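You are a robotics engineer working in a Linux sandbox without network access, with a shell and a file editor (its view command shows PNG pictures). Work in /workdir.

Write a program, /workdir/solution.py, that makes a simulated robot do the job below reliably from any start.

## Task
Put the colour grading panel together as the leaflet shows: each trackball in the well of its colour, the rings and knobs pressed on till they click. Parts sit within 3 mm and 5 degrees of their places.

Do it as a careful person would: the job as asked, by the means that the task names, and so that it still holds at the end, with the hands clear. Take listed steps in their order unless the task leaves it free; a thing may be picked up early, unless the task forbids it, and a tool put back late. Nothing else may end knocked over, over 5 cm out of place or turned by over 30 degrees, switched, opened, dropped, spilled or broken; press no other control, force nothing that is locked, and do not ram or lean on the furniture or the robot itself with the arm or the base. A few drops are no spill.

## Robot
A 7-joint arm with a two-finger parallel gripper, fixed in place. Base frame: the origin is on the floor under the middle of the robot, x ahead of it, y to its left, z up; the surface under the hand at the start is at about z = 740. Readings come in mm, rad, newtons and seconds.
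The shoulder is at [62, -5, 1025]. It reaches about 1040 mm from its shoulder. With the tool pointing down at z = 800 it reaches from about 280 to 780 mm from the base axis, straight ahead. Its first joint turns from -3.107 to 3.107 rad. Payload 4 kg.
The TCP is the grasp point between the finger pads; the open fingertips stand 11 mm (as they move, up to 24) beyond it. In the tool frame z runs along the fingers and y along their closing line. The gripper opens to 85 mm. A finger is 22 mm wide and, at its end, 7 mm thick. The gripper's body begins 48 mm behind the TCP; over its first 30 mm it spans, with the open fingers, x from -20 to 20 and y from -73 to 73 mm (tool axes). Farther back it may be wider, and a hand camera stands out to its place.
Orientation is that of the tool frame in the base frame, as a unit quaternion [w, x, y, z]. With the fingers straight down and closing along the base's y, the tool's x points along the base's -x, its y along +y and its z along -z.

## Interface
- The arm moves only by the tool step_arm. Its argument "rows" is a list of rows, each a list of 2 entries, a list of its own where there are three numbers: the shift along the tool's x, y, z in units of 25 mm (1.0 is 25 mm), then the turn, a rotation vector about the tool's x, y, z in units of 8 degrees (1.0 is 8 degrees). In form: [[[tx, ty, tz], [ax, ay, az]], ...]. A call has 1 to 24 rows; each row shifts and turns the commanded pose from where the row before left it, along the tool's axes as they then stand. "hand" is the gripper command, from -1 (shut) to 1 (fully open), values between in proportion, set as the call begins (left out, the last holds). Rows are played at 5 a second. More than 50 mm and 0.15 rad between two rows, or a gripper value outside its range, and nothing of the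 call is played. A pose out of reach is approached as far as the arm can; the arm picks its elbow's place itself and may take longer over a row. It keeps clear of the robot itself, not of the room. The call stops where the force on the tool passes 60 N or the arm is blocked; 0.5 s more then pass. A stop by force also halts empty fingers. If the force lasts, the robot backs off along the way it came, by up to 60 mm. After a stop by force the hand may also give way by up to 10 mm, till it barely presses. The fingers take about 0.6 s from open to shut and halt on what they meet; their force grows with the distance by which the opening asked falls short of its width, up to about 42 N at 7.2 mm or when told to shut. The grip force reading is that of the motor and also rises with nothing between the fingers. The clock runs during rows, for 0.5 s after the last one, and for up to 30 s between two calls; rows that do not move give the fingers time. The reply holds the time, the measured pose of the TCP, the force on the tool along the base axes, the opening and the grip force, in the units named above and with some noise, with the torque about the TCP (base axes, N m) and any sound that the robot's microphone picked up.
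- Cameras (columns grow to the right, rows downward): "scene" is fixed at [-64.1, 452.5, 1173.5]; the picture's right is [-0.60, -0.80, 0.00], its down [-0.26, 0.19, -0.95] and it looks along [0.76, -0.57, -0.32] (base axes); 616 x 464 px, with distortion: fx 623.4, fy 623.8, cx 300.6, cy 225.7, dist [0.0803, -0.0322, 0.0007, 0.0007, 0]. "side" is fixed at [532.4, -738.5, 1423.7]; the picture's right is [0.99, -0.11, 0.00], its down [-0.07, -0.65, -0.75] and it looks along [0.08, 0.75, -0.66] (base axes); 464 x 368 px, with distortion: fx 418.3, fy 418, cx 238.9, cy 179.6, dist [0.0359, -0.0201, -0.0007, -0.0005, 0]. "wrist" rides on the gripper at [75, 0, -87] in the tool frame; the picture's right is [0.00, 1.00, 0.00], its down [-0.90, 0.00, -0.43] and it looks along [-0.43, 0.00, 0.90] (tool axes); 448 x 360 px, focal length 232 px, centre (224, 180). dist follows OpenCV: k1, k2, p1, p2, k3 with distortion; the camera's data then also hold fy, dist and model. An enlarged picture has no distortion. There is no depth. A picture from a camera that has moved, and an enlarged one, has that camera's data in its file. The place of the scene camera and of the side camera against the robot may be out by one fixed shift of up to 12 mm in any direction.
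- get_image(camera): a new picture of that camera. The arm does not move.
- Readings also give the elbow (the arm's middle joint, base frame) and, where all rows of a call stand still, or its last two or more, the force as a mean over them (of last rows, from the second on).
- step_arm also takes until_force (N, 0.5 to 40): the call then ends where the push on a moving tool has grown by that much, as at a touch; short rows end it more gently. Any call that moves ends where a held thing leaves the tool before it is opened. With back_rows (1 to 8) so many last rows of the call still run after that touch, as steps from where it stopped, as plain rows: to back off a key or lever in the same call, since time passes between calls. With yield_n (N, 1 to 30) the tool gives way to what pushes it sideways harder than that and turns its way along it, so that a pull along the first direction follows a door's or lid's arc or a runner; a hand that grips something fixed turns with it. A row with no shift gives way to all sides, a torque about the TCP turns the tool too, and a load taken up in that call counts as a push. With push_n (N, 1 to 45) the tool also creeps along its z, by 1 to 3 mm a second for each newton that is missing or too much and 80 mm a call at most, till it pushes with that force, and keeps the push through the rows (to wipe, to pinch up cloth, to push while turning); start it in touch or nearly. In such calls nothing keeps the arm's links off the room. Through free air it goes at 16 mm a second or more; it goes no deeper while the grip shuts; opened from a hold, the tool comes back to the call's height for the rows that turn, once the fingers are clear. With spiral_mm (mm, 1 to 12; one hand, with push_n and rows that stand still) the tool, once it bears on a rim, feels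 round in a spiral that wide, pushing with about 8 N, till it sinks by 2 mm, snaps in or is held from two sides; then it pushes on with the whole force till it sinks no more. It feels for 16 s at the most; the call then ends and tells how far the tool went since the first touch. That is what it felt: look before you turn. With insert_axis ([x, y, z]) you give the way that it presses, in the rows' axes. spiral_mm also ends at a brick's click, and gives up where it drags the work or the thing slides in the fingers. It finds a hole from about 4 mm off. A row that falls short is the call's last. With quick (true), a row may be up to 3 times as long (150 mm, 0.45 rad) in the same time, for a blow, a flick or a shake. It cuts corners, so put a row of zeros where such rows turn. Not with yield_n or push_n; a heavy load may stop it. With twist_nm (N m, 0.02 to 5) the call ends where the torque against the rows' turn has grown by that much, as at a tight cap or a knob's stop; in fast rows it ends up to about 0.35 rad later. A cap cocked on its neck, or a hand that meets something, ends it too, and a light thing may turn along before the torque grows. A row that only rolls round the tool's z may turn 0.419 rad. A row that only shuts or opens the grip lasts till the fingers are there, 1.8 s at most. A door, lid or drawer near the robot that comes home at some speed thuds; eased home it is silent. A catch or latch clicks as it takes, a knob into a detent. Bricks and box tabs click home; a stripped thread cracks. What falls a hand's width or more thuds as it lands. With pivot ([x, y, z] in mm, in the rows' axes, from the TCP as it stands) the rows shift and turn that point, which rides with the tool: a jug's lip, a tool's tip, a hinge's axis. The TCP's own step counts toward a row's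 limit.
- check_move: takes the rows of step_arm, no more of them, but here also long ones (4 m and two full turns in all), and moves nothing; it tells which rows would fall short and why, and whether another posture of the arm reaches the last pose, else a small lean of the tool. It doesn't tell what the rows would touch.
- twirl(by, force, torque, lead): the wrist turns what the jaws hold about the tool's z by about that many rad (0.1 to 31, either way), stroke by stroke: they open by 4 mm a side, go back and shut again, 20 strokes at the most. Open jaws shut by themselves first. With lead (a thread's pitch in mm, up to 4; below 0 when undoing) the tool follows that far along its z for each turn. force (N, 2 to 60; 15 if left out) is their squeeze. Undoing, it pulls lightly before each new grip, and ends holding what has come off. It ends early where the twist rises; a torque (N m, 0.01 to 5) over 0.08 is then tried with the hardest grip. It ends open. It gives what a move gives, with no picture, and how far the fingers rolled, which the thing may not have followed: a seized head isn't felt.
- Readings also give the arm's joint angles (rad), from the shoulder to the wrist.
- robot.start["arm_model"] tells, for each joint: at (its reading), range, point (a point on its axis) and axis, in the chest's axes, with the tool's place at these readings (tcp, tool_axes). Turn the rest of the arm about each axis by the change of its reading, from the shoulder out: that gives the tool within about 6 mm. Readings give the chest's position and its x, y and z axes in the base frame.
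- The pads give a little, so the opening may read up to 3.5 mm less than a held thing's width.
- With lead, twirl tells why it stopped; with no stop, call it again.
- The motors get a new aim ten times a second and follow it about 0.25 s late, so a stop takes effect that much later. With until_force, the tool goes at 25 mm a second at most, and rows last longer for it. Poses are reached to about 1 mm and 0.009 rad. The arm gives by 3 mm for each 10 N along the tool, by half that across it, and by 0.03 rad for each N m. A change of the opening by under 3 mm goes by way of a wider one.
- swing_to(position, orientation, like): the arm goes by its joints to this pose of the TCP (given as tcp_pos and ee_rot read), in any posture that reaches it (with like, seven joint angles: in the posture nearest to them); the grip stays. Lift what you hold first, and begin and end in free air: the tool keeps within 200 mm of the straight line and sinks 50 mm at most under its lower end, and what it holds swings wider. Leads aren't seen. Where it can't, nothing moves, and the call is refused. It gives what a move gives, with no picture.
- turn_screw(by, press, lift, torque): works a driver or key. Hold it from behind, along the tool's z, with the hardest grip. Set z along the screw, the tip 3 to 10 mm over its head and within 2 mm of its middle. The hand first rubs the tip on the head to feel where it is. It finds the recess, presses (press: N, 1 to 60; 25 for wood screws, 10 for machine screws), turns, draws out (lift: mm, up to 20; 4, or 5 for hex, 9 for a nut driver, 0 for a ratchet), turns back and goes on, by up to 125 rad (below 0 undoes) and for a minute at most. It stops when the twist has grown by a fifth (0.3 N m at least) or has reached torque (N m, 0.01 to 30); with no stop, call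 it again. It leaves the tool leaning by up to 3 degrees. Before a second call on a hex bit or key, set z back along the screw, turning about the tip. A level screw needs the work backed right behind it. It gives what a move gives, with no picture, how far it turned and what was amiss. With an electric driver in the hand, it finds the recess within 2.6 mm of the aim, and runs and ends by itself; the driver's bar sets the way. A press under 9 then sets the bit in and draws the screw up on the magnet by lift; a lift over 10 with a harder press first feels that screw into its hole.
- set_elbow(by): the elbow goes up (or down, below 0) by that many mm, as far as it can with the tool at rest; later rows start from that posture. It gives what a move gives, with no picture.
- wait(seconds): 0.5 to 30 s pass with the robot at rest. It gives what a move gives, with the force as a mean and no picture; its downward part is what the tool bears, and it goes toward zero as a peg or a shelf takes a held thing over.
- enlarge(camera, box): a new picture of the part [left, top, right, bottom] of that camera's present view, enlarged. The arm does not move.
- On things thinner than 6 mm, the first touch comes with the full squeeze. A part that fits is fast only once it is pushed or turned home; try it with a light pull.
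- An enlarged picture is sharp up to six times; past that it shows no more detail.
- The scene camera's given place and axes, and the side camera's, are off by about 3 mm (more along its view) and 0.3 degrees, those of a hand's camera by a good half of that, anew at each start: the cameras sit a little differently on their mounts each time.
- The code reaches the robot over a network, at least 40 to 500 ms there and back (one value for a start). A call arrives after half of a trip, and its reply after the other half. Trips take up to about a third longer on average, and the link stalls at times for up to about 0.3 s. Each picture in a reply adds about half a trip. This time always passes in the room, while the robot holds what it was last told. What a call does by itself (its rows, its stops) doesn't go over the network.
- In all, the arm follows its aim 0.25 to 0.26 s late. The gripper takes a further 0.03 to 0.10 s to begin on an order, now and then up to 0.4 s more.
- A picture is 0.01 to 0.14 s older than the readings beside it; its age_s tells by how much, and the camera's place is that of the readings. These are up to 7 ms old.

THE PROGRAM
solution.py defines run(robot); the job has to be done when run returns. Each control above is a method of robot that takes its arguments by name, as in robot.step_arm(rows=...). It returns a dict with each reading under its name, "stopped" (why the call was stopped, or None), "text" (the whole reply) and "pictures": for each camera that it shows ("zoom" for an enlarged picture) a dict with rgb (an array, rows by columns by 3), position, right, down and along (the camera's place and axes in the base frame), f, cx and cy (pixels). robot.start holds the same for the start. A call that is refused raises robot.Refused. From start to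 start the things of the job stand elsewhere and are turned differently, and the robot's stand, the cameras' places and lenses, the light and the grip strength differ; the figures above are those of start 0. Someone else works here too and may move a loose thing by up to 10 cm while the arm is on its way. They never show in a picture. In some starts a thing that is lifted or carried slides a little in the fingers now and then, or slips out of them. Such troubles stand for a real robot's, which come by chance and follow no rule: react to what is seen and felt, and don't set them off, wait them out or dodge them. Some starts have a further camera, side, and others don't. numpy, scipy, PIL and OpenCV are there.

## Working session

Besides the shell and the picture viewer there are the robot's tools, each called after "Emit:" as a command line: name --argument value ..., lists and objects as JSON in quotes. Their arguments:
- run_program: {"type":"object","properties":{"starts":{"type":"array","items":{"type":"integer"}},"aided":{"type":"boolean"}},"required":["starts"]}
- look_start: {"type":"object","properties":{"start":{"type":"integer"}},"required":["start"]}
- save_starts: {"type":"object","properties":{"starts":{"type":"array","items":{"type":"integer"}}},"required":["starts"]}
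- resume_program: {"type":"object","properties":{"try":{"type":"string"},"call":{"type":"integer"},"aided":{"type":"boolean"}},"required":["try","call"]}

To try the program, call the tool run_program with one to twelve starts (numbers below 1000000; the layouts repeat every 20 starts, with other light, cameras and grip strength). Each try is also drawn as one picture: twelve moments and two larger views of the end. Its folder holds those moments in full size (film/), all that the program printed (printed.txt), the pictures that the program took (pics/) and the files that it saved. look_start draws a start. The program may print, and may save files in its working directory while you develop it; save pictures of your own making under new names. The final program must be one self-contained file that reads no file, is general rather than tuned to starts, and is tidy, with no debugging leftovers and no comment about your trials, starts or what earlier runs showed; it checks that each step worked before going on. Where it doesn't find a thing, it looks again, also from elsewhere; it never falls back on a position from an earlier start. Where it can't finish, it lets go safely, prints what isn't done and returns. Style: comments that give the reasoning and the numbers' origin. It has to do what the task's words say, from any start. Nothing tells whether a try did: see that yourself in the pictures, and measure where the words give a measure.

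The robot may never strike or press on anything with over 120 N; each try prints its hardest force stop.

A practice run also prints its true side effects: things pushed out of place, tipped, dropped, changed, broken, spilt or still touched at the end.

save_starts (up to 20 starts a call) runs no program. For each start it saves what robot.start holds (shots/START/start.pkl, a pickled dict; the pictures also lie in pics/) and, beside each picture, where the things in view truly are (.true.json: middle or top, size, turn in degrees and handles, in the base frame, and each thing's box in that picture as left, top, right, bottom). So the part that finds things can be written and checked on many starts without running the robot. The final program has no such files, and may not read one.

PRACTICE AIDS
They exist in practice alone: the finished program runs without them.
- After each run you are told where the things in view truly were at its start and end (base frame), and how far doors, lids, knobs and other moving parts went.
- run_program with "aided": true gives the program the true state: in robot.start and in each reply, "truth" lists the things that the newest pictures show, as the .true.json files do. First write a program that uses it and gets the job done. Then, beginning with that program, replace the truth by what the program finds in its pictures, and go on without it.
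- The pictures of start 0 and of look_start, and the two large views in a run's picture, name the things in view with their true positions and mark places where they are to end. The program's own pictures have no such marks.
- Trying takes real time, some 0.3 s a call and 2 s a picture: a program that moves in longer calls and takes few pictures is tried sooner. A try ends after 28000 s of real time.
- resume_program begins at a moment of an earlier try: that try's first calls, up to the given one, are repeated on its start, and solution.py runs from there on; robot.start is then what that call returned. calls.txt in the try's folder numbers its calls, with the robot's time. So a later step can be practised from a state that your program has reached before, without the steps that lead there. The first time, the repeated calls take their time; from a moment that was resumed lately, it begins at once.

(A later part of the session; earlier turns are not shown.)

Emit:
run_program --starts '[2,3,4,5,9,10,12,13,15,16,17,0]'

```text
start 2: the program ran to its end; ended at 339 s after 210 calls; force stops 0; side effects: none; picture: runs/013_start2/film.png
truly, at the start (base frame, mm): blue trackball middle [223.0, 529.0, 758.0], turned 6.0 degrees; green trackball middle [291.0, 627.0, 769.0], turned 133.0 degrees; red trackball middle [568.0, 433.0, 758.0], turned -102.0 degrees; trackball ring middle [287.0, 210.0, 758.0], turned 148.0 degrees; trackball ring middle [496.0, 82.0, 758.0], turned -100.0 degrees; trackball ring middle [267.0, 77.0, 755.0], turned -106.0 degrees; panel knob middle [360.0, 636.0, 760.0], turned -174.0 degrees; panel knob middle [523.0, 549.0, 760.0], turned -32.0 degrees; panel knob middle [311.0, 288.0, 760.0], turned -87.0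 degrees; panel knob middle [296.0, 514.0, 760.0], turned -43.0 degrees; panel parts board middle [390.0, 380.0, 761.0], turned -90.0 degrees
truly, at the end (base frame, mm): blue trackball middle [405.0, 465.0, 784.0], turned 45.0 degrees; green trackball middle [405.0, 380.0, 784.0], turned 114.0 degrees; red trackball middle [405.0, 294.0, 784.0], turned 148.0 degrees; trackball ring middle [405.0, 465.0, 786.0], turned 158.0 degrees; trackball ring middle [405.0, 380.0, 786.0], turned -60.0 degrees; trackball ring middle [405.0, 295.0, 786.0], turned -87.0 degrees; panel knob middle [477.0, 275.0, 790.0], turned 146.0 degrees; panel knob middle [477.0, 485.0, 790.0], turned -32.0 degrees; panel knob middle [477.0, 345.0, 790.0], turned -98.0 degrees; panel knob middle [477.0, 415.0, 790.0], turned -62.0 degrees; grading panel middle [435.0, 380.0, 771.0], turned -90.0 degrees; panel parts board middle [390.0, 380.0, 761.0], turned -90.0 degrees; grading panel leaflet middle [725.0, 441.0, 873.0], turned -95.0 degrees
[339] The panel is together.

start 3: the program ran to its end; ended at 469 s after 246 calls; force stops 0; side effects: none; picture: runs/013_start3/film.png
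truly, at the start (base frame, mm): blue trackball middle [431.0, 170.0, 769.0], turned 107.0 degrees; green trackball middle [369.0, -16.0, 758.0], turned -118.0 degrees; red trackball middle [463.0, 23.0, 769.0], turned 10.0 degrees; trackball ring middle [667.0, -336.0, 758.0], turned -3.0 degrees; trackball ring middle [410.0, -241.0, 758.0], turned 88.0 degrees; trackball ring middle [541.0, -372.0, 757.0], turned -16.0 degrees; panel knob middle [698.0, -34.0, 749.0], turned -87.0 degrees; panel knob middle [429.0, -351.0, 760.0], turned -126.0 degrees; panel knob middle [549.0, 95.0, 760.0], turned -91.0 degrees; panel knob middle [598.0, -390.0, 750.0], turned -5.0 degrees; grading panel middle [585.0, -70.0, 771.0], turned -90.0 degrees; panel parts board middle [540.0, -70.0, 761.0], turned -90.0 degrees; yellow t-shirt middle [735.0, 510.0, 774.0]
truly, at the end (base frame, mm): blue trackball middle [555.0, 15.0, 784.0], turned 80.0 degrees; green trackball middle [555.0, -70.0, 784.0], turned -129.0 degrees; red trackball middle [555.0, -155.0, 784.0], turned -9.0 degrees; trackball ring middle [555.0, -70.0, 786.0], turned 57.0 degrees; trackball ring middle [555.0, 15.0, 786.0], turned 118.0 degrees; trackball ring middle [555.0, -155.0, 786.0], turned 50.0 degrees; panel knob middle [627.0, 35.0, 790.0], turned -67.0 degrees; panel knob middle [627.0, -35.0, 790.0], turned -86.0 degrees; panel knob middle [627.0, -175.0, 790.0], turned 179.0 degrees; panel knob middle [627.0, -105.0, 790.0], turned 97.0 degrees; grading panel middle [585.0, -70.0, 771.0], turned -90.0 degrees; panel parts board middle [540.0, -70.0, 761.0], turned -90.0 degrees; grading panel leaflet middle [887.0, -114.0, 873.0], turned -90.0 degrees
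[468] The panel is together.

start 4: the program ran to its end; ended at 627 s after 321 calls; force stops 0; side effects: none; picture: runs/013_start4/film.png
truly, at the start (base frame, mm): blue trackball middle [777.0, 161.0, 769.0], turned -161.0 degrees; green trackball middle [569.0, 154.0, 769.0], turned -44.0 degrees; red trackball middle [475.0, 129.0, 758.0], turned -34.0 degrees; trackball ring middle [519.0, -206.0, 758.0], turned 133.0 degrees; trackball ring middle [647.0, -281.0, 758.0], turned -154.0 degrees; trackball ring middle [537.0, -92.0, 758.0], turned 156.0 degrees; panel knob middle [547.0, 213.0, 760.0], turned 42.0 degrees; panel knob middle [486.0, 37.0, 750.0], turned 94.0 degrees; panel knob middle [554.0, -298.0, 760.0], turned 170.0 degrees; panel knob middle [481.0, -295.0, 749.0], turned -23.0 degrees; panel parts board middle [640.0, -20.0, 761.0], turned -90.0 degrees; grading panel middle [685.0, -20.0, 771.0], turned -90.0 degrees
truly, at the end (base frame, mm): blue trackball middle [655.0, 65.0, 784.0], turned -151.0 degrees; green trackball middle [655.0, -20.0, 784.0], turned -64.0 degrees; red trackball middle [655.0, -105.0, 784.0], turned -55.0 degrees; trackball ring middle [655.0, -20.0, 786.0], turned 153.0 degrees; trackball ring middle [655.0, -105.0, 786.0], turned -75.0 degrees; trackball ring middle [655.0, 65.0, 786.0], turned 177.0 degrees; panel knob middle [727.0, 85.0, 790.0], turned 111.0 degrees; panel knob middle [727.0, -55.0, 790.0], turned -115.0 degrees; panel knob middle [727.0, 15.0, 790.0], turned -160.0 degrees; panel knob middle [727.0, -125.0, 790.0], turned -44.0 degrees; grading panel middle [685.0, -20.0, 771.0], turned -90.0 degrees; panel parts board middle [640.0, -20.0, 761.0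], turned -90.0 degrees; grading panel leaflet middle [957.0, -35.0, 873.0], turned -82.0 degrees
[382] Again: the knob slipped out.
[626] The panel is together.

start 5: the program ran to its end; ended at 531 s after 270 calls; force stops 0; side effects: none; picture: runs/013_start5/film.png
truly, at the start (base frame, mm): blue trackball middle [636.0, 166.0, 769.0], turned -103.0 degrees; green trackball middle [422.0, 87.0, 769.0], turned -18.0 degrees; red trackball middle [510.0, 197.0, 769.0], turned -116.0 degrees; trackball ring middle [384.0, -296.0, 754.0], turned 103.0 degrees; trackball ring middle [647.0, -283.0, 758.0], turned 52.0 degrees; trackball ring middle [534.0, -377.0, 756.0], turned -37.0 degrees; panel knob middle [410.0, 38.0, 760.0], turned 167.0 degrees; panel knob middle [375.0, -96.0, 749.0], turned 178.0 degrees; panel knob middle [449.0, -214.0, 760.0], turned 130.0 degrees; panel knob middle [602.0, -358.0, 760.0], turned -113.0 degrees; grading panel middle [585.0, -70.0, 771.0], turned -90.0 degrees; panel parts board middle [540.0, -70.0, 761.0], turned -90.0 degrees; grading panel leaflet middle [888.0, -129.0, 873.0], turned -90.0 degrees
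truly, at the end (base frame, mm): blue trackball middle [553.0, 17.0, 784.0], turned -116.0 degrees; green trackball middle [552.0, -68.0, 784.0], turned 1.0 degrees; red trackball middle [551.0, -153.0, 784.0], turned 131.0 degrees; trackball ring middle [552.0, -68.0, 786.0], turned 133.0 degrees; trackball ring middle [553.0, 17.0, 786.0], turned 72.0 degrees; trackball ring middle [552.0, -68.0, 800.0], turned 43.0 degrees; panel knob middle [625.0, 37.0, 790.0], turned 156.0 degrees; panel knob middle [624.0, -103.0, 790.0], turned -172.0 degrees; panel knob middle [625.0, -33.0, 790.0], turned 160.0 degrees; panel knob middle [624.0, -173.0, 790.0], turned -113.0 degrees; grading panel middle [582.0, -68.0, 771.0], turned -90.0 degrees; panel parts board middle [540.0, -70.0, 761.0], turned -90.0 degrees; grading panel leaflet middle [888.0, -129.0, 873.0], turned -90.0 degrees
[213] Again: the ring sits too badly in the fingers.
[314] Again: the ring is no longer where it was.
[367] No ring is to be seen.
[531] Not done: ring

start 9: the program ran to its end; ended at 324 s after 215 calls; force stops 0; side effects: none; picture: runs/013_start9/film.png
truly, at the start (base frame, mm): blue trackball middle [471.0, 310.0, 769.0], turned -172.0 degrees; green trackball middle [533.0, 284.0, 769.0], turned -54.0 degrees; red trackball middle [701.0, 272.0, 758.0], turned 65.0 degrees; trackball ring middle [416.0, -174.0, 758.0], turned 3.0 degrees; trackball ring middle [540.0, -180.0, 758.0], turned 90.0 degrees; trackball ring middle [631.0, -226.0, 758.0], turned -61.0 degrees; panel knob middle [655.0, 201.0, 760.0], turned 33.0 degrees; panel knob middle [450.0, 101.0, 760.0], turned 94.0 degrees; panel knob middle [713.0, 195.0, 749.0], turned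 152.0 degrees; panel knob middle [727.0, 76.0, 749.0], turned -48.0 degrees; grading panel middle [585.0, 30.0, 771.0], turned -90.0 degrees; panel parts board middle [540.0, 30.0, 761.0], turned -90.0 degrees; grading panel leaflet middle [876.0, 14.0, 873.0], turned -89.0 degrees
truly, at the end (base frame, mm): blue trackball middle [555.0, 115.0, 784.0], turned 158.0 degrees; green trackball middle [555.0, 30.0, 784.0], turned -123.0 degrees; red trackball middle [556.0, -55.0, 784.0], turned 23.0 degrees; trackball ring middle [555.0, 30.0, 786.0], turned 33.0 degrees; trackball ring middle [555.0, 115.0, 786.0], turned 120.0 degrees; trackball ring middle [555.0, -55.0, 786.0], turned -47.0 degrees; panel knob middle [627.0, 135.0, 790.0], turned -6.0 degrees; panel knob middle [627.0, -5.0, 790.0], turned 76.0 degrees; panel knob middle [627.0, -75.0, 790.0], turned 133.0 degrees; panel knob middle [627.0, 65.0, 790.0], turned -53.0 degrees; grading panel middle [585.0, 30.0, 771.0], turned -90.0 degrees; panel parts board middle [540.0, 30.0, 761.0], turned -90.0 degrees; grading panel leaflet middle [876.0, 14.0, 873.0], turned -89.0 degrees
[324] The panel is together.

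start 10: the program ran to its end; ended at 527 s after 259 calls; force stops 0; side effects: none; picture: runs/013_start10/film.png
truly, at the start (base frame, mm): blue trackball middle [712.0, -87.0, 758.0], turned -71.0 degrees; green trackball middle [667.0, 75.0, 769.0], turned -31.0 degrees; red trackball middle [402.0, -18.0, 769.0], turned 90.0 degrees; trackball ring middle [618.0, -424.0, 757.0], turned 141.0 degrees; trackball ring middle [380.0, -326.0, 753.0], turned 13.0 degrees; trackball ring middle [662.0, -328.0, 758.0], turned 173.0 degrees; panel knob middle [379.0, 52.0, 750.0], turned 89.0 degrees; panel knob middle [500.0, 56.0, 760.0], turned -118.0 degrees; panel knob middle [462.0, -273.0, 760.0], turned 80.0 degrees; panel knob middle [717.0, -34.0, 749.0], turned -33.0 degrees; panel parts board middle [540.0, -120.0, 761.0], turned -90.0 degrees; grading panel middle [585.0, -120.0, 771.0], turned -90.0 degrees
truly, at the end (base frame, mm): blue trackball middle [554.0, -35.0, 784.0], turned -42.0 degrees; green trackball middle [555.0, -120.0, 784.0], turned -101.0 degrees; red trackball middle [555.0, -205.0, 784.0], turned 67.0 degrees; trackball ring middle [555.0, -205.0, 786.0], turned 127.0 degrees; trackball ring middle [555.0, -120.0, 786.0], turned 31.0 degrees; trackball ring middle [555.0, -35.0, 786.0], turned -126.0 degrees; panel knob middle [627.0, -225.0, 790.0], turned -177.0 degrees; panel knob middle [627.0, -85.0, 790.0], turned -125.0 degrees; panel knob middle [627.0, -155.0, 790.0], turned 89.0 degrees; panel knob middle [627.0, -15.0, 790.0], turned -55.0 degrees; grading panel middle [585.0, -120.0, 771.0], turned -90.0 degrees; panel parts board middle [540.0, -120.0, 761.0], turned -90.0 degrees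; grading panel leaflet middle [866.0, -146.0, 873.0], turned -95.0 degrees
[475] Again: the arm cannot swing there: it found no way there; nothing moved.
[526] The panel is together.

start 12: the program ran to its end; ended at 378 s after 251 calls; force stops 0; side effects: none; picture: runs/013_start12/film.png
truly, at the start (base frame, mm): blue trackball middle [529.0, -9.0, 758.0], turned -77.0 degrees; green trackball middle [558.0, -222.0, 769.0], turned 152.0 degrees; red trackball middle [711.0, 146.0, 769.0], turned 180.0 degrees; trackball ring middle [585.0, -416.0, 758.0], turned -74.0 degrees; trackball ring middle [770.0, -416.0, 758.0], turned 1.0 degrees; trackball ring middle [847.0, -328.0, 754.0], turned 159.0 degrees; panel knob middle [615.0, -265.0, 760.0], turned 40.0 degrees; panel knob middle [587.0, -158.0, 760.0], turned -67.0 degrees; panel knob middle [571.0, 143.0, 760.0], turned -80.0 degrees; panel knob middle [766.0, 83.0, 760.0], turned 141.0 degrees
truly, at the end (base frame, mm): blue trackball middle [706.0, -35.0, 784.0], turned -79.0 degrees; green trackball middle [705.0, -120.0, 784.0], turned 161.0 degrees; red trackball middle [706.0, -205.0, 784.0], turned 72.0 degrees; trackball ring middle [705.0, -120.0, 786.0], turned -44.0 degrees; trackball ring middle [705.0, -35.0, 786.0], turned 32.0 degrees; trackball ring middle [705.0, -205.0, 786.0], turned -168.0 degrees; panel knob middle [777.0, -155.0, 790.0], turned 60.0 degrees; panel knob middle [777.0, -85.0, 790.0], turned -56.0 degrees; panel knob middle [777.0, -225.0, 790.0], turned -121.0 degrees; panel knob middle [777.0, -15.0, 790.0], turned 131.0 degrees; grading panel middle [735.0, -120.0, 771.0], turned -90.0 degrees; panel parts board middle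 [690.0, -120.0, 761.0], turned -90.0 degrees; grading panel leaflet middle [985.0, -48.0, 873.0], turned -83.0 degrees
[201] Again: the ring slipped out.
[378] The panel is together.

start 13: the program ran to its end; ended at 502 s after 243 calls; force stops 0; side effects: none; picture: runs/013_start13/film.png
truly, at the start (base frame, mm): blue trackball middle [681.0, 199.0, 769.0], turned -178.0 degrees; green trackball middle [555.0, 80.0, 769.0], turned 149.0 degrees; red trackball middle [505.0, 242.0, 769.0], turned -48.0 degrees; trackball ring middle [523.0, -143.0, 758.0], turned 122.0 degrees; trackball ring middle [525.0, -49.0, 758.0], turned -50.0 degrees; trackball ring middle [714.0, -278.0, 755.0], turned -129.0 degrees; panel knob middle [514.0, -214.0, 760.0], turned 29.0 degrees; panel knob middle [532.0, 25.0, 760.0], turned -149.0 degrees; panel knob middle [815.0, 137.0, 749.0], turned -81.0 degrees; panel knob middle [476.0, 91.0, 750.0], turned -97.0 degrees; panel parts board middle [640.0, 30.0, 761.0], turned -90.0 degrees; grading panel middle [685.0, 30.0, 771.0], turned -90.0 degrees
truly, at the end (base frame, mm): blue trackball middle [655.0, 115.0, 784.0], turned 122.0 degrees; green trackball middle [655.0, 30.0, 784.0], turned 138.0 degrees; red trackball middle [655.0, -54.0, 784.0], turned -88.0 degrees; trackball ring middle [655.0, 30.0, 786.0], turned 142.0 degrees; trackball ring middle [655.0, 115.0, 786.0], turned -30.0 degrees; trackball ring middle [655.0, -55.0, 786.0], turned -94.0 degrees; panel knob middle [727.0, -5.0, 790.0], turned 60.0 degrees; panel knob middle [727.0, 65.0, 790.0], turned -138.0 degrees; panel knob middle [727.0, 135.0, 790.0], turned -71.0 degrees; panel knob middle [727.0,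 -75.0, 790.0], turned 62.0 degrees; grading panel middle [685.0, 30.0, 771.0], turned -90.0 degrees; panel parts board middle [640.0, 30.0, 761.0], turned -90.0 degrees; grading panel leaflet middle [981.0, 48.0, 873.0], turned -98.0 degrees
[501] The panel is together.

start 15: the program ran to its end; ended at 466 s after 265 calls; force stops 0; side effects: none; picture: runs/013_start15/film.png
truly, at the start (base frame, mm): blue trackball middle [512.0, -109.0, 769.0], turned -22.0 degrees; green trackball middle [420.0, -40.0, 758.0], turned -85.0 degrees; red trackball middle [567.0, 244.0, 769.0], turned -75.0 degrees; trackball ring middle [480.0, -301.0, 758.0], turned 83.0 degrees; trackball ring middle [497.0, -208.0, 758.0], turned -100.0 degrees; trackball ring middle [673.0, -327.0, 756.0], turned 128.0 degrees; panel knob middle [559.0, -222.0, 760.0], turned -47.0 degrees; panel knob middle [727.0, 221.0, 760.0], turned 23.0 degrees; panel knob middle [437.0, -128.0, 749.0], turned 80.0 degrees; panel knob middle [429.0, 64.0, 750.0], turned -93.0 degrees; grading panel middle [635.0, -20.0, 771.0], turned -90.0 degrees; panel parts board middle [590.0, -20.0, 761.0], turned -90.0 degrees; grading panel leaflet middle [917.0, -88.0, 873.0], turned -87.0 degrees
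truly, at the end (base frame, mm): blue trackball middle [605.0, 65.0, 784.0], turned -2.0 degrees; green trackball middle [605.0, -20.0, 784.0], turned -75.0 degrees; red trackball middle [605.0, -105.0, 784.0], turned -166.0 degrees; trackball ring middle [605.0, -20.0, 786.0], turned 123.0 degrees; trackball ring middle [605.0, 65.0, 786.0], turned -61.0 degrees; trackball ring middle [605.0, -105.0, 786.0], turned 176.0 degrees; panel knob middle [677.0, 15.0, 790.0], turned -28.0 degrees; panel knob middle [677.0, 85.0, 790.0], turned 33.0 degrees; panel knob middle [677.0, -55.0, 790.0], turned 78.0 degrees; panel knob middle [677.0, -125.0, 790.0], turned -36.0 degrees; grading panel middle [635.0, -20.0, 771.0], turned -90.0 degrees; panel parts board middle [590.0, -20.0, 761.0], turned -90.0 degrees; grading panel leaflet middle [917.0, -88.0, 873.0], turned -87.0 degrees
[419] Again: the arm cannot swing there: it found no way there; nothing moved.
[465] The panel is together.

start 16: the program ran to its end; ended at 395 s after 231 calls; force stops 0; side effects: none; picture: runs/013_start16/film.png
truly, at the start (base frame, mm): blue trackball middle [731.0, 246.0, 769.0], turned -73.0 degrees; green trackball middle [619.0, 260.0, 769.0], turned -56.0 degrees; red trackball middle [580.0, -62.0, 769.0], turned 35.0 degrees; trackball ring middle [577.0, -305.0, 758.0], turned -142.0 degrees; trackball ring middle [699.0, -291.0, 758.0], turned 61.0 degrees; trackball ring middle [845.0, -270.0, 754.0], turned 4.0 degrees; panel knob middle [511.0, -49.0, 749.0], turned 160.0 degrees; panel knob middle [523.0, 126.0, 749.0], turned 155.0 degrees; panel knob middle [527.0, -214.0, 749.0], turned 128.0 degrees; panel knob middle [520.0,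 166.0, 749.0], turned -155.0 degrees; panel parts board middle [690.0, -20.0, 761.0], turned -90.0 degrees
truly, at the end (base frame, mm): blue trackball middle [705.0, 65.0, 784.0], turned -13.0 degrees; green trackball middle [705.0, -20.0, 784.0], turned -85.0 degrees; red trackball middle [705.0, -105.0, 784.0], turned 35.0 degrees; trackball ring middle [705.0, -20.0, 786.0], turned -112.0 degrees; trackball ring middle [705.0, 65.0, 786.0], turned 160.0 degrees; trackball ring middle [705.0, -105.0, 786.0], turned 33.0 degrees; panel knob middle [777.0, 15.0, 790.0], turned -159.0 degrees; panel knob middle [777.0, 85.0, 790.0], turned 124.0 degrees; panel knob middle [777.0, -55.0, 790.0], turned 129.0 degrees; panel knob middle [777.0, -125.0, 790.0], turned -177.0 degrees; grading panel middle [735.0, -20.0, 771.0], turned -90.0 degrees; panel parts board middle [690.0, -20.0, 761.0], turned -90.0 degrees; grading panel leaflet middle [1032.0, 56.0, 873.0], turned -110.0 degrees
[395] The panel is together.

start 17: the program ran to its end; ended at 441 s after 250 calls; force stops 0; side effects: none; picture: runs/013_start17/film.png
truly, at the start (base frame, mm): blue trackball middle [547.0, 76.0, 769.0], turned -120.0 degrees; green trackball middle [676.0, 103.0, 769.0], turned -14.0 degrees; red trackball middle [478.0, 123.0, 769.0], turned -2.0 degrees; trackball ring middle [513.0, -408.0, 758.0], turned 89.0 degrees; trackball ring middle [446.0, -320.0, 757.0], turned 50.0 degrees; trackball ring middle [745.0, -384.0, 754.0], turned 33.0 degrees; panel knob middle [471.0, 68.0, 760.0], turned 3.0 degrees; panel knob middle [755.0, -9.0, 749.0], turned 70.0 degrees; panel knob middle [425.0, -204.0, 749.0], turned 0.0 degrees; panel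 knob middle [431.0, -112.0, 750.0], turned -82.0 degrees; panel parts board middle [590.0, -170.0, 761.0], turned -90.0 degrees; grading panel middle [635.0, -170.0, 771.0], turned -90.0 degrees
truly, at the end (base frame, mm): blue trackball middle [605.0, -85.0, 784.0], turned -162.0 degrees; green trackball middle [605.0, -170.0, 784.0], turned -44.0 degrees; red trackball middle [605.0, -255.0, 784.0], turned -42.0 degrees; trackball ring middle [605.0, -170.0, 786.0], turned 108.0 degrees; trackball ring middle [605.0, -85.0, 786.0], turned 69.0 degrees; trackball ring middle [605.0, -255.0, 786.0], turned 61.0 degrees; panel knob middle [677.0, -205.0, 790.0], turned -27.0 degrees; panel knob middle [677.0, -65.0, 790.0], turned 60.0 degrees; panel knob middle [677.0, -135.0, 790.0], turned 11.0 degrees; panel knob middle [677.0, -275.0, 790.0], turned -164.0 degrees; grading panel middle [635.0, -170.0, 771.0], turned -90.0 degrees; panel parts board middle [590.0, -170.0, 761.0], turned -90.0 degrees; grading panel leaflet middle [923.0, -273.0, 873.0], turned -90.0 degrees
[440] The panel is together.

start 0: the program ran to its end; ended at 515 s after 247 calls; force stops 0; side effects: none; picture: runs/013_start0/film.png
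truly, at the start (base frame, mm): blue trackball middle [568.0, 109.0, 769.0], turned 110.0 degrees; green trackball middle [698.0, 237.0, 769.0], turned -142.0 degrees; red trackball middle [521.0, -52.0, 769.0], turned -128.0 degrees; trackball ring middle [551.0, -179.0, 758.0], turned -67.0 degrees; trackball ring middle [691.0, -311.0, 758.0], turned 149.0 degrees; trackball ring middle [507.0, -316.0, 754.0], turned -115.0 degrees; panel knob middle [765.0, -183.0, 760.0], turned -8.0 degrees; panel knob middle [623.0, -290.0, 760.0], turned -120.0 degrees; panel knob middle [481.0, 112.0, 750.0], turned 90.0 degrees; panel knob middle [517.0, 164.0, 760.0], turned -140.0 degrees; panel parts board middle [640.0, -20.0, 761.0], turned -90.0 degrees; grading panel middle [685.0, -20.0, 771.0], turned -90.0 degrees
truly, at the end (base frame, mm): blue trackball middle [655.0, 65.0, 784.0], turned 109.0 degrees; green trackball middle [656.0, -20.0, 784.0], turned -132.0 degrees; red trackball middle [655.0, -105.0, 784.0], turned -128.0 degrees; trackball ring middle [655.0, 65.0, 786.0], turned -38.0 degrees; trackball ring middle [691.0, -311.0, 758.0], turned 149.0 degrees; trackball ring middle [655.0, -20.0, 786.0], turned -135.0 degrees; panel knob middle [727.0, 15.0, 790.0], turned 23.0 degrees; panel knob middle [727.0, -55.0, 790.0], turned -32.0 degrees; panel knob middle [727.0, -125.0, 790.0], turned -111.0 degrees; panel knob middle [727.0, 85.0, 790.0], turned -150.0 degrees; grading panel middle [685.0, -20.0, 771.0], turned -90.0 degrees; panel parts board middle [640.0, -20.0, 761.0], turned -90.0 degrees; grading panel leaflet middle [971.0, -116.0, 873.0], turned -84.0 degrees
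[219] Left: a ring is threaded on a closed handle of the board.
[514] Not done: ring
```

```bash
cd /workdir && ls && wc -l src/*.py && cat rep.py && cat runs/013_start5/log.txt | head -150
```

```text
base.py
build.py
cal.pkl
collect.py
dev.py
e1.py
e2.py
e3.py
e4.py
e5.py
e6.py
e7.py
lay.py
mont.py
pics
rep.py
runs
shots
solution.py
src
start0
t_cal.py
t_close.py
t_dbg.py
t_dbg2.py
t_find.py
t_geom.py
t_hint.py
t_plan.py
t_prof.py
t_rest.py
v
vis.py
z_dev.py
   95 src/a_geom.py
  126 src/b_arm.py
  157 src/c_pic.py
   98 src/d_panel.py
  233 src/e_part.py
  207 src/f_plan.py
   32 src/g_eye.py
  347 src/h_job.py
 1295 total
import sys,glob,re
for d in sorted(glob.glob(f'runs/{sys.argv[1]}_start*'),key=lambda d:int(d.split('start')[1])):
    L=open(d+'/log.txt').read()
    print(d,'t',re.findall(r' t(\d+) s',L)[-1],'snaps',L.count(' snap'),'spirals',L.count('spiral_mm'),'staged',L.count('set_down'),'reach',L.count('out of reach'),'|',' / '.join(l[6:] for l in L.splitlines() if l.startswith('PRINT'))[:400],'TRACEBACK' if 'Traceback' in L else '')
  #1 t9 swing 0  [ 555.4  -49.3 1160.7] y-5 l10 F[-1.  -0.1 -0.7] w85.0  
  #2 pic 0
spot (np.float32(0.70818704), Panel(origin=array([589.7, -72. , 779. ]), yaw=0))
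  #3 t17 step_ 5 {'hand': 1.0} [-48.    5.4 230. ] y-7 l10 F[-0.3 -0.5 -0.5] w85.0  
  #4 pic 1
  #5 t20 step_ 8 {'hand': 1.0} [-198.   230.8  254.3] y-0 l10 F[ 0.4  0.7 -0.9] w85.0  
  #6 pic 2
  #7 t23 step_ 7 {'hand': 1.0} [-197.2   -0.2  251.3] y0 l10 F[ 0.8 -0.1 -0.2] w85.0  
  #8 pic 3
  #9 t25 step_ 7 {'hand': 1.0} [-196.7 -228.3  253.3] y0 l10 F[-0.2  0.2 -0.9] w85.0  
  #10 pic 4
  #11 t28 step_ 7 {'hand': 1.0} [  13.8 -233.3  252.7] y-0 l10 F[ 0.8  0.7 -0.1] w85.0  
  #12 pic 5
  #13 t31 step_ 7 {'hand': 1.0} [ 12.3   1.2 251.2] y-0 l10 F[0.1 0.  0.6] w85.0  
  #14 pic 6
  #15 t34 step_ 7 {'hand': 1.0} [ 10.9 229.9 255.4] y-0 l10 F[0.3 0.  0.7] w85.0  
  #16 pic 7
  #17 t37 step_ 9 {'hand': 1.0} [-17.8 -23.6 122.8] y53 l0 F[ 0.4 -0.3 -0.3] w85.0  
  #18 pic 8
  #19 t40 step_ 11 {'hand': 1.0} [-71.1   7.6 105.7] y-8 l20 F[ 0.4 -0.6 -0.5] w85.0  
  #20 pic 9
  #21 t44 step_ 11 {'hand': 1.0} [-11.8  28.1 123. ] y-67 l0 F[-0.8  0.4 -0.6] w85.0  
  #22 pic 10
  #23 t48 step_ 3 {'hand': -0.29} [-10.   26.6 122.3] y-67 l0 F[0.6 0.4 0.1] w30.3  
  #24 pic 11
loose blue ball[ 51.5 235.9 -10. ] t0 h0 s0.71; green ball[-162.7  155.1  -10. ] t0 h0 s0.56; red ball[-75.2 267.8 -10. ] t0 h0 s0.65; ring[  62.1 -212.9  -21.2] t0 h58 s0.82; ring[-201.3 -226.1  -25.4] t14 h-171 s0.74; ring[ -51.2 -307.7  -23.6] t18 h-87 s0.67; knob[-210.1  -26.   -30.5] t0 h25 s0.96; knob[-174.9  108.   -19.5] t0 h-19 s0.94; knob[-135.9 -144.   -19.5] t0 h-146 s0.94; knob[  16.9 -288.2  -19.5] t0 h65 s0.86
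panel Panel(origin=array([586.7, -70.6, 780.4]), yaw=np.float64(0.009961916592705518)) fix [-0.6  1.3 -0.4] [-0.1 -0.1  0. ]
===== fit blue ball[-30.  85.   5.] t0 h0 s0.00
plan 0.0 held[ 0.   0.  14.6] lean0.0 roll0.0 s0.00 slack 7 slide [0. 0. 0.] pick [ 51.5 235.9   4.6] goal blue ball[-30.   85.   16.5] t0 h0 s0.00 0.2s
  #25 t68 step_ 12 {'hand': 0.18} [ 52.4 234.8  58.6] y20 l0 F[ 0.3  0.  -0.5] w50.0  
look_at blue ball[ 51.5 235.9 -10. ] t0 h0 s0.71
  #26 pic 12
 -> blue ball[ 51.3 236.2 -10. ] t0 h0 s0.85
plan 0.0 held[ 0.   0.  14.6] lean0.0 roll0.0 s0.00 slack 7 slide [0. 0. 0.] pick [ 51.3 236.2   4.6] goal blue ball[-30.   85.   16.5] t0 h0 s0.00 0.1s
  #27 t70 step_ 1 {'hand': 0.18} [ 51.8 235.9  48.1] y20 l0 F[ 1.4  0.4 -0.6] w50.0  
  #28 t71 step_ 3 {'until_force': 6} [ 51.1 236.6  31.7] y20 l0 F[-0.3  0.2  0.4] w50.0  
  #29 t73 step_ 3 {'until_force': 6} [ 51.3 235.4  21.1] y20 l0 F[ 0.1 -0.2 -0.5] w50.0  
  #30 t74 step_ 4 {'until_force': 6} [ 50.9 236.9   4.4] y20 l0 F[-0.1  0.5  0. ] w50.0  
  #31 t76 step_ 1 {'until_force': 4} [ 51.3 235.8   5.7] y20 l0 F[-0.8  0.   0.2] w50.0  
  #32 t77 step_ 1 {'until_force': 4} [ 50.8 237.1   4.3] y20 l0 F[-0.4  0.3 -0.5] w50.0  
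  #33 t78 step_ 1 {'until_force': 4} [ 51.2 235.8   5.8] y20 l0 F[-0.1  0.6  0.3] w50.0  
  #34 t79 step_ 2 {'hand': -1.0} [ 51.1 236.    5.8] y20 l0 F[0.2 0.4 0.6] w35.8  
  #35 t80 step_ 2 {'until_force': 12} [ 50.6 235.9  10. ] y20 l0 F[1.5 0.  0.1] w35.8  
drop_in
  #36 t86 step_ 23  [-31.5  85.   41. ] y0 l0 F[ 0.   0.2 -0.6] w35.8  
load held[ 0.3 -0.  15.8] lean-0.2 roll-0.0 s0.85
  #37 pic 13
 -> held[-0.4  0.3 17.7] lean13.1 roll-4.7 s0.76
  #38 t88 step_ 2 {'until_force': 3} [-28.6  85.3  34.9] y0 l0 F[ 1.4  0.5 -0.5] w35.8  
  #39 t90 step_ 8 {'until_force': 3} [-30.2  83.9  26.6] y0 l0 F[-0.8  0.5 -0.2] w35.8  stopped in row 8: the force on the tool changed by as much as was asked; the commanded pose now lies on the row's line, as far along as the tool got
  #40 t91 step_ 1  [-29.3  84.4  28.2] y0 l0 F[-1.1 -0.1 -0.3] w35.8  
let_go
  #41 t93 step_ 2 {'hand': 0.06} [-29.4  84.4  27.8] y0 l0 F[0.5 0.8 0.4] w45.2  
  #42 t95 step_ 5  [-30.8  84.3  59.7] y0 l0 F[ 0.2  0.  -0.4] w45.2  
  #43 pic 14
is_home True
===== fit green ball[-30.  -0.   5.] t0 h0 s0.00
plan 0.0 held[ 0.   0.  14.6] lean0.0 roll0.0 s0.00 slack 7 slide [0. 0. 0.] pick [-162.7  155.1    4.6] goal green ball[-30.   -0.   16.5] t0 h0 s0.00 0.1s
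  #44 t97 step_ 5 {'hand': 0.18} [-162.1  152.4   60.1] y20 l0 F[0.6 0.5 0.4] w50.1  
look_at green ball[-162.7  155.1  -10. ] t0 h0 s0.56
  #45 pic 15
 -> green ball[-162.8  157.4  -10. ] t0 h0 s0.67
plan 0.0 held[ 0.   0.  14.6] lean0.0 roll0.0 s0.00 slack 7 slide [0. 0. 0.] pick [-162.8  157.4    4.6] goal green ball[-30.   -0.   16.5] t0 h0 s0.00 0.2s
  #46 t99 step_ 1 {'hand': 0.18} [-162.6  156.4   48.8] y20 l0 F[0.7 0.2 0.4] w50.1  
  #47 t100 step_ 3 {'until_force': 6} [-162.9  159.1   33.4] y20 l0 F[ 0.  -0.4 -0.7] w50.1  
  #48 t102 step_ 3 {'until_force': 6} [-162.1  157.8   21.4] y20 l0 F[ 0.8  0.9 -0.1] w50.1  
  #49 t104 step_ 4 {'until_force': 6} [-164.3  156.5    2.4] y20 l0 F[-0.5  0.6  0.6] w50.1  
  #50 t105 step_ 1 {'until_force': 4} [-162.7  157.4    4.3] y20 l0 F[ 0.2 -1.  -0.2] w50.1  
  #51 t106 step_ 2 {'hand': -1.0} [-162.5  157.4    4.6] y20 l0 F[-0.4  0.3  0.4] w35.6  
  #52 t107 step_ 2 {'until_force': 12} [-161.7  158.    11. ] y20 l0 F[-0.1 -0.1 -0.8] w35.6  
drop_in
  #53 t113 step_ 24  [-31.    0.6  48.5] y-10 l0 F[ 0.5 -0.1 -0.2] w35.6  
  #54 t114 step_ 2  [-30.6   0.6  40.2] y-10 l0 F[ 0.4 -0.2 -0.6] w35.6  
load held[-0.2 -0.  14.6] lean-0.2 roll0.0 s0.67
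  #55 pic 16
 -> held[-1.   0.3 17.2] lean15.7 roll1.5 s0.79
  #56 t116 step_ 1 {'until_force': 3} [-28.5   0.1  34.7] y-10 l0 F[-0.7  0.1 -0.3] w35.6  
  #57 t119 step_ 8 {'until_force': 3} [-28.7   0.   26.9] y-10 l0 F[ 0.  -0.4 -0.3] w35.6  stopped in row 8: the force on the tool changed by as much as was asked; the commanded pose now lies on the row's line, as far along as the tool got
  #58 t120 step_ 1  [-29.   -0.1  27.4] y-10 l0 F[ 0.3 -0.3 -0.5] w35.6  
let_go
  #59 t121 step_ 2 {'hand': 0.06} [-27.9   0.   27.2] y-10 l0 F[-0.7  0.1 -0.2] w44.8  
  #60 t123 step_ 5  [-30.4   0.7  58. ] y-10 l0 F[-0.2  0.4 -0.2] w44.8  
  #61 pic 17
is_home True
===== fit red ball[-30. -85.   5.] t0 h0 s0.00
plan 0.3 held[ 0.   0.  14.6] lean0.0 roll0.0 s0.00 slack 7 slide [-4.5 -7.8  0. ] pick [-75.2 267.8   4.6] goal red ball[-30.  -85.   16.5] t0 h0 s0.00 1.7s
  #62 t129 step_ 14 {'hand': 0.18} [-76.6 271.4  57.1] y90 l0 F[ 0.2 -0.3  0.3] w50.0  
look_at red ball[-75.2 267.8 -10. ] t0 h0 s0.65
  #63 pic 18
 -> red ball[-75.1 267.8 -10. ] t0 h0 s0.69
plan 0.3 held[ 0.   0.  14.6] lean0.0 roll0.0 s0.00 slack 7 slide [-4.5 -7.8  0. ] pick [-75.1 267.8   4.6] goal red ball[-30.  -85.   16.5] t0 h0 s0.00 1.8s
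  #64 t132 step_ 1 {'hand': 0.18} [-76.  269.5  45.2] y90 l0 F[ 0.1 -0.1  0.1] w50.0  
  #65 t134 step_ 3 {'until_force': 6} [-74.3 267.6  35.2] y90 l0 F[ 0.4 -0.1  0. ] w50.0  
  #66 t135 step_ 3 {'until_force': 6} [-74.1 268.   20.4] y90 l0 F[ 0.  -0.3 -0.3] w50.0  
  #67 t137 step_ 4 {'until_force': 6} [-75.7 266.5   4.5] y90 l0 F[ 0.8 -0.1 -0.4] w50.0  
  #68 t138 step_ 1 {'until_force': 4} [-74.6 268.    5. ] y90 l0 F[ 0.3 -0.7  0.4] w50.0  
  #69 t140 step_ 2 {'hand': -1.0} [-74.7 267.8   5. ] y90 l0 F[-1.  -0.3  0.9] w35.5  
  #70 t141 step_ 2 {'until_force': 12} [-79.2 259.4   5.4] y90 l0 F[-0.6 -0.6 -0.4] w35.5  
  #71 t143 step_ 5 {'until_force': 12} [-79.  259.6  30.7] y90 l0 F[ 1.1  0.  -0.3] w35.5  
drop_in
  #72 t148 step_ 24  [-43.4   5.3  65.5] y9 l0 F[-0.2  0.7 -1. ] w35.5  
  #73 t152 step_ 12  [-29.9 -85.7  39. ] y-20 l0 F[-0.7  0.2 -0.1] w35.5  
load held[ 0.1 -0.  15. ] lean-0.1 roll0.0 s0.69
  #74 pic 19
 -> held[ 0.6 -0.3 17. ] lean-2.7 roll-0.9 s0.71
  #75 t154 step_ 1 {'until_force': 3} [-30.9 -85.   35.4] y-20 l0 F[ 0.1 -0.1 -0.3] w35.5  
  #76 t156 step_ 8 {'until_force': 3} [-29.8 -84.9  26.7] y-20 l0 F[-0.2 -0.9  0.3] w35.5  stopped in row 8: the force on the tool changed by as much as was asked; the commanded pose now lies on the row's line, as far along as the tool got
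  #77 t157 step_ 1  [-30.7 -85.2  26.7] y-20 l0 F[ 0.2 -0.2  0.5] w35.5  
let_go
  #78 t159 step_ 2 {'hand': 0.06} [-30.8 -85.3  26.8] y-20 l0 F[-0.3  0.5 -0.5] w45.0  
  #79 t161 step_ 5  [-30.2 -85.5  56.5] y-20 l0 F[-0.3 -0.4 -0.8] w45.0  
  #80 pic 20
is_home True
===== fit ring[-30.  85.   7.] t0 h0 s0.00
plan 0.0 held[ 0.   0.  15.6] lean0.0 roll0.0 s0.00 slack 7 slide [0. 0. 0.] pick [  62.1 -212.9   -5.7] goal ring[-30.  85.   7.] t0 h0 s0.00 0.3s
  #81 t164 step_ 5 {'hand': 0.69} [  62.9 -214.2   51.7] y-30 l0 F[-0.4  0.1  0. ] w71.7  
look_at ring[  62.1 -212.9  -21.2] t0 h58 s0.82
  #82 pic 21
 -> ring[  62.3 -213.1  -21.2] t0 h-98 s0.79
plan 0.0 held[ 0.   0.  15.6] lean0.0 roll0.0 s0.00 slack 7 slide [0. 0. 0.] pick [  62.3 -213.1   -5.7] goal ring[-30.  85.   7.] t0 h0 s0.00 0.2s
  #83 t166 step_ 4 {'hand': 0.69} [  61.7 -213.4   58. ] y-20 l0 F[-0.1 -0.7  0. ] w71.7  
  #84 t168 step_ 2 {'hand': 0.69} [  62.5 -214.    36.4] y-20 l0 F[-0.5  0.7  0.5] w71.7  
  #85 t169 step_ 3 {'until_force': 6} [  61.8 -213.2   25.6] y-20 l0 F[0.2 0.2 0.4] w71.7  
  #86 t171 step_ 4 {'until_force': 6} [  62.  -212.6   10.9] y-20 l0 F[ 0.6 -0.1 -0.1] w71.7  
  #87 t172 step_ 4 {'until_force': 6} [  62.4 -213.7   -6. ] y-20 l0 F[-1.  -0.1 -0.4] w71.7  
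  #88 t174 step_ 2 {'hand': -1.0} [  62.5 -213.7   -5.6] y-20 l0 F[-0.2  0.1  0.4] w57.8  
  #89 t176 step_ 2 {'until_force': 12} [  61.6 -213.5   -0.3] y-20 l0 F[ 0.1  0.3 -0.6] w57.8  
press_on
  #90 t180 step_ 19  [-29.3  84.4  50.9] y0 l0 F[-0.1  0.8  0.3] w57.8  
load held[-0.4 -0.  15.7] lean-0.0 roll-0.0 s0.79
  #91 pic 22
 -> held[ 0.3  0.8 14.6] lean-1.3 roll-0.5 s0.66
  #92 t183 step_ 3 {'until_force': 6} [-30.5  86.   37.8] y-0 l1 F[-0.4 -0.1 -0.6] w57.8  
  #93 t184 step_ 2 {'until_force': 9} [-30.1  86.3  31.7] y-0 l1 F[ 0.5 -0.8 -1.5] w57.8  
  #94 t185 step_ 1 {'until_force': 9} [-29.9  85.4  27.3] y-0 l1 F[ 0.  -0.2  1.7] w57.8  
  #95 t188 step_ 8 {'until_force': 9} [-29.1  85.6  22.6] y-0 l1 F[-0.1  0.2  0.1] w57.8 snap stopped in row 8: the force on the tool changed by as much as was asked; the commanded pose now lies on the row's line, as far along as the tool got
  #96 t189 step_ 1  [-29.1  85.6  22.6] y-0 l1 F[2.1 1.  0.8] w57.8  
let_go
  #97 t190 step_ 2 {'hand': 0.58} [-29.6  85.3  22.6] y-0 l1 F[ 0.5  0.2 -0.3] w67.9  
  #98 t192 step_ 5  [-28.6  85.6  57.6] y-0 l1 F[0.1 0.1 0.4] w67.9  
  #99 pic 23
is_home True
===== fit ring[-30.  -0.   7.] t0 h0 s0.00
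plan 0.1 held[ 0.   0.  15.6] lean0.0 roll0.0 s0.00 slack 7 slide [0. 0. 0.] pick [-205.1 -226.6  -10.3] goal ring[-30.  -0.   7.] t0 h0 s0.00 0.2s
  #100 t195 step_ 10 {'hand': 0.69} [-206.9 -225.    57.9] y-21 l14 F[ 0.6  0.6 -0.2] w72.2  
look_at ring[-201.3 -226.1  -25.4] t14 h-171 s0.74
  #101 pic 24
 -> ring[-199.8 -226.9  -23.7] t6 h-147 s0.57
plan 0.0 held[ 0.   0.  15.6] lean0.0 roll0.0 s0.00 slack 7 slide [0. 0. 0.] pick [-201.3 -227.9   -8.2] goal ring[-30.  -0.   7.] t0 h0 s0.00 0.1s
  #102 t199 step_ 6 {'hand': 0.69} [-201.7 -228.3   59.8] y-37 l7 F[-0.1 -0.4 -0.2] w72.2  
```

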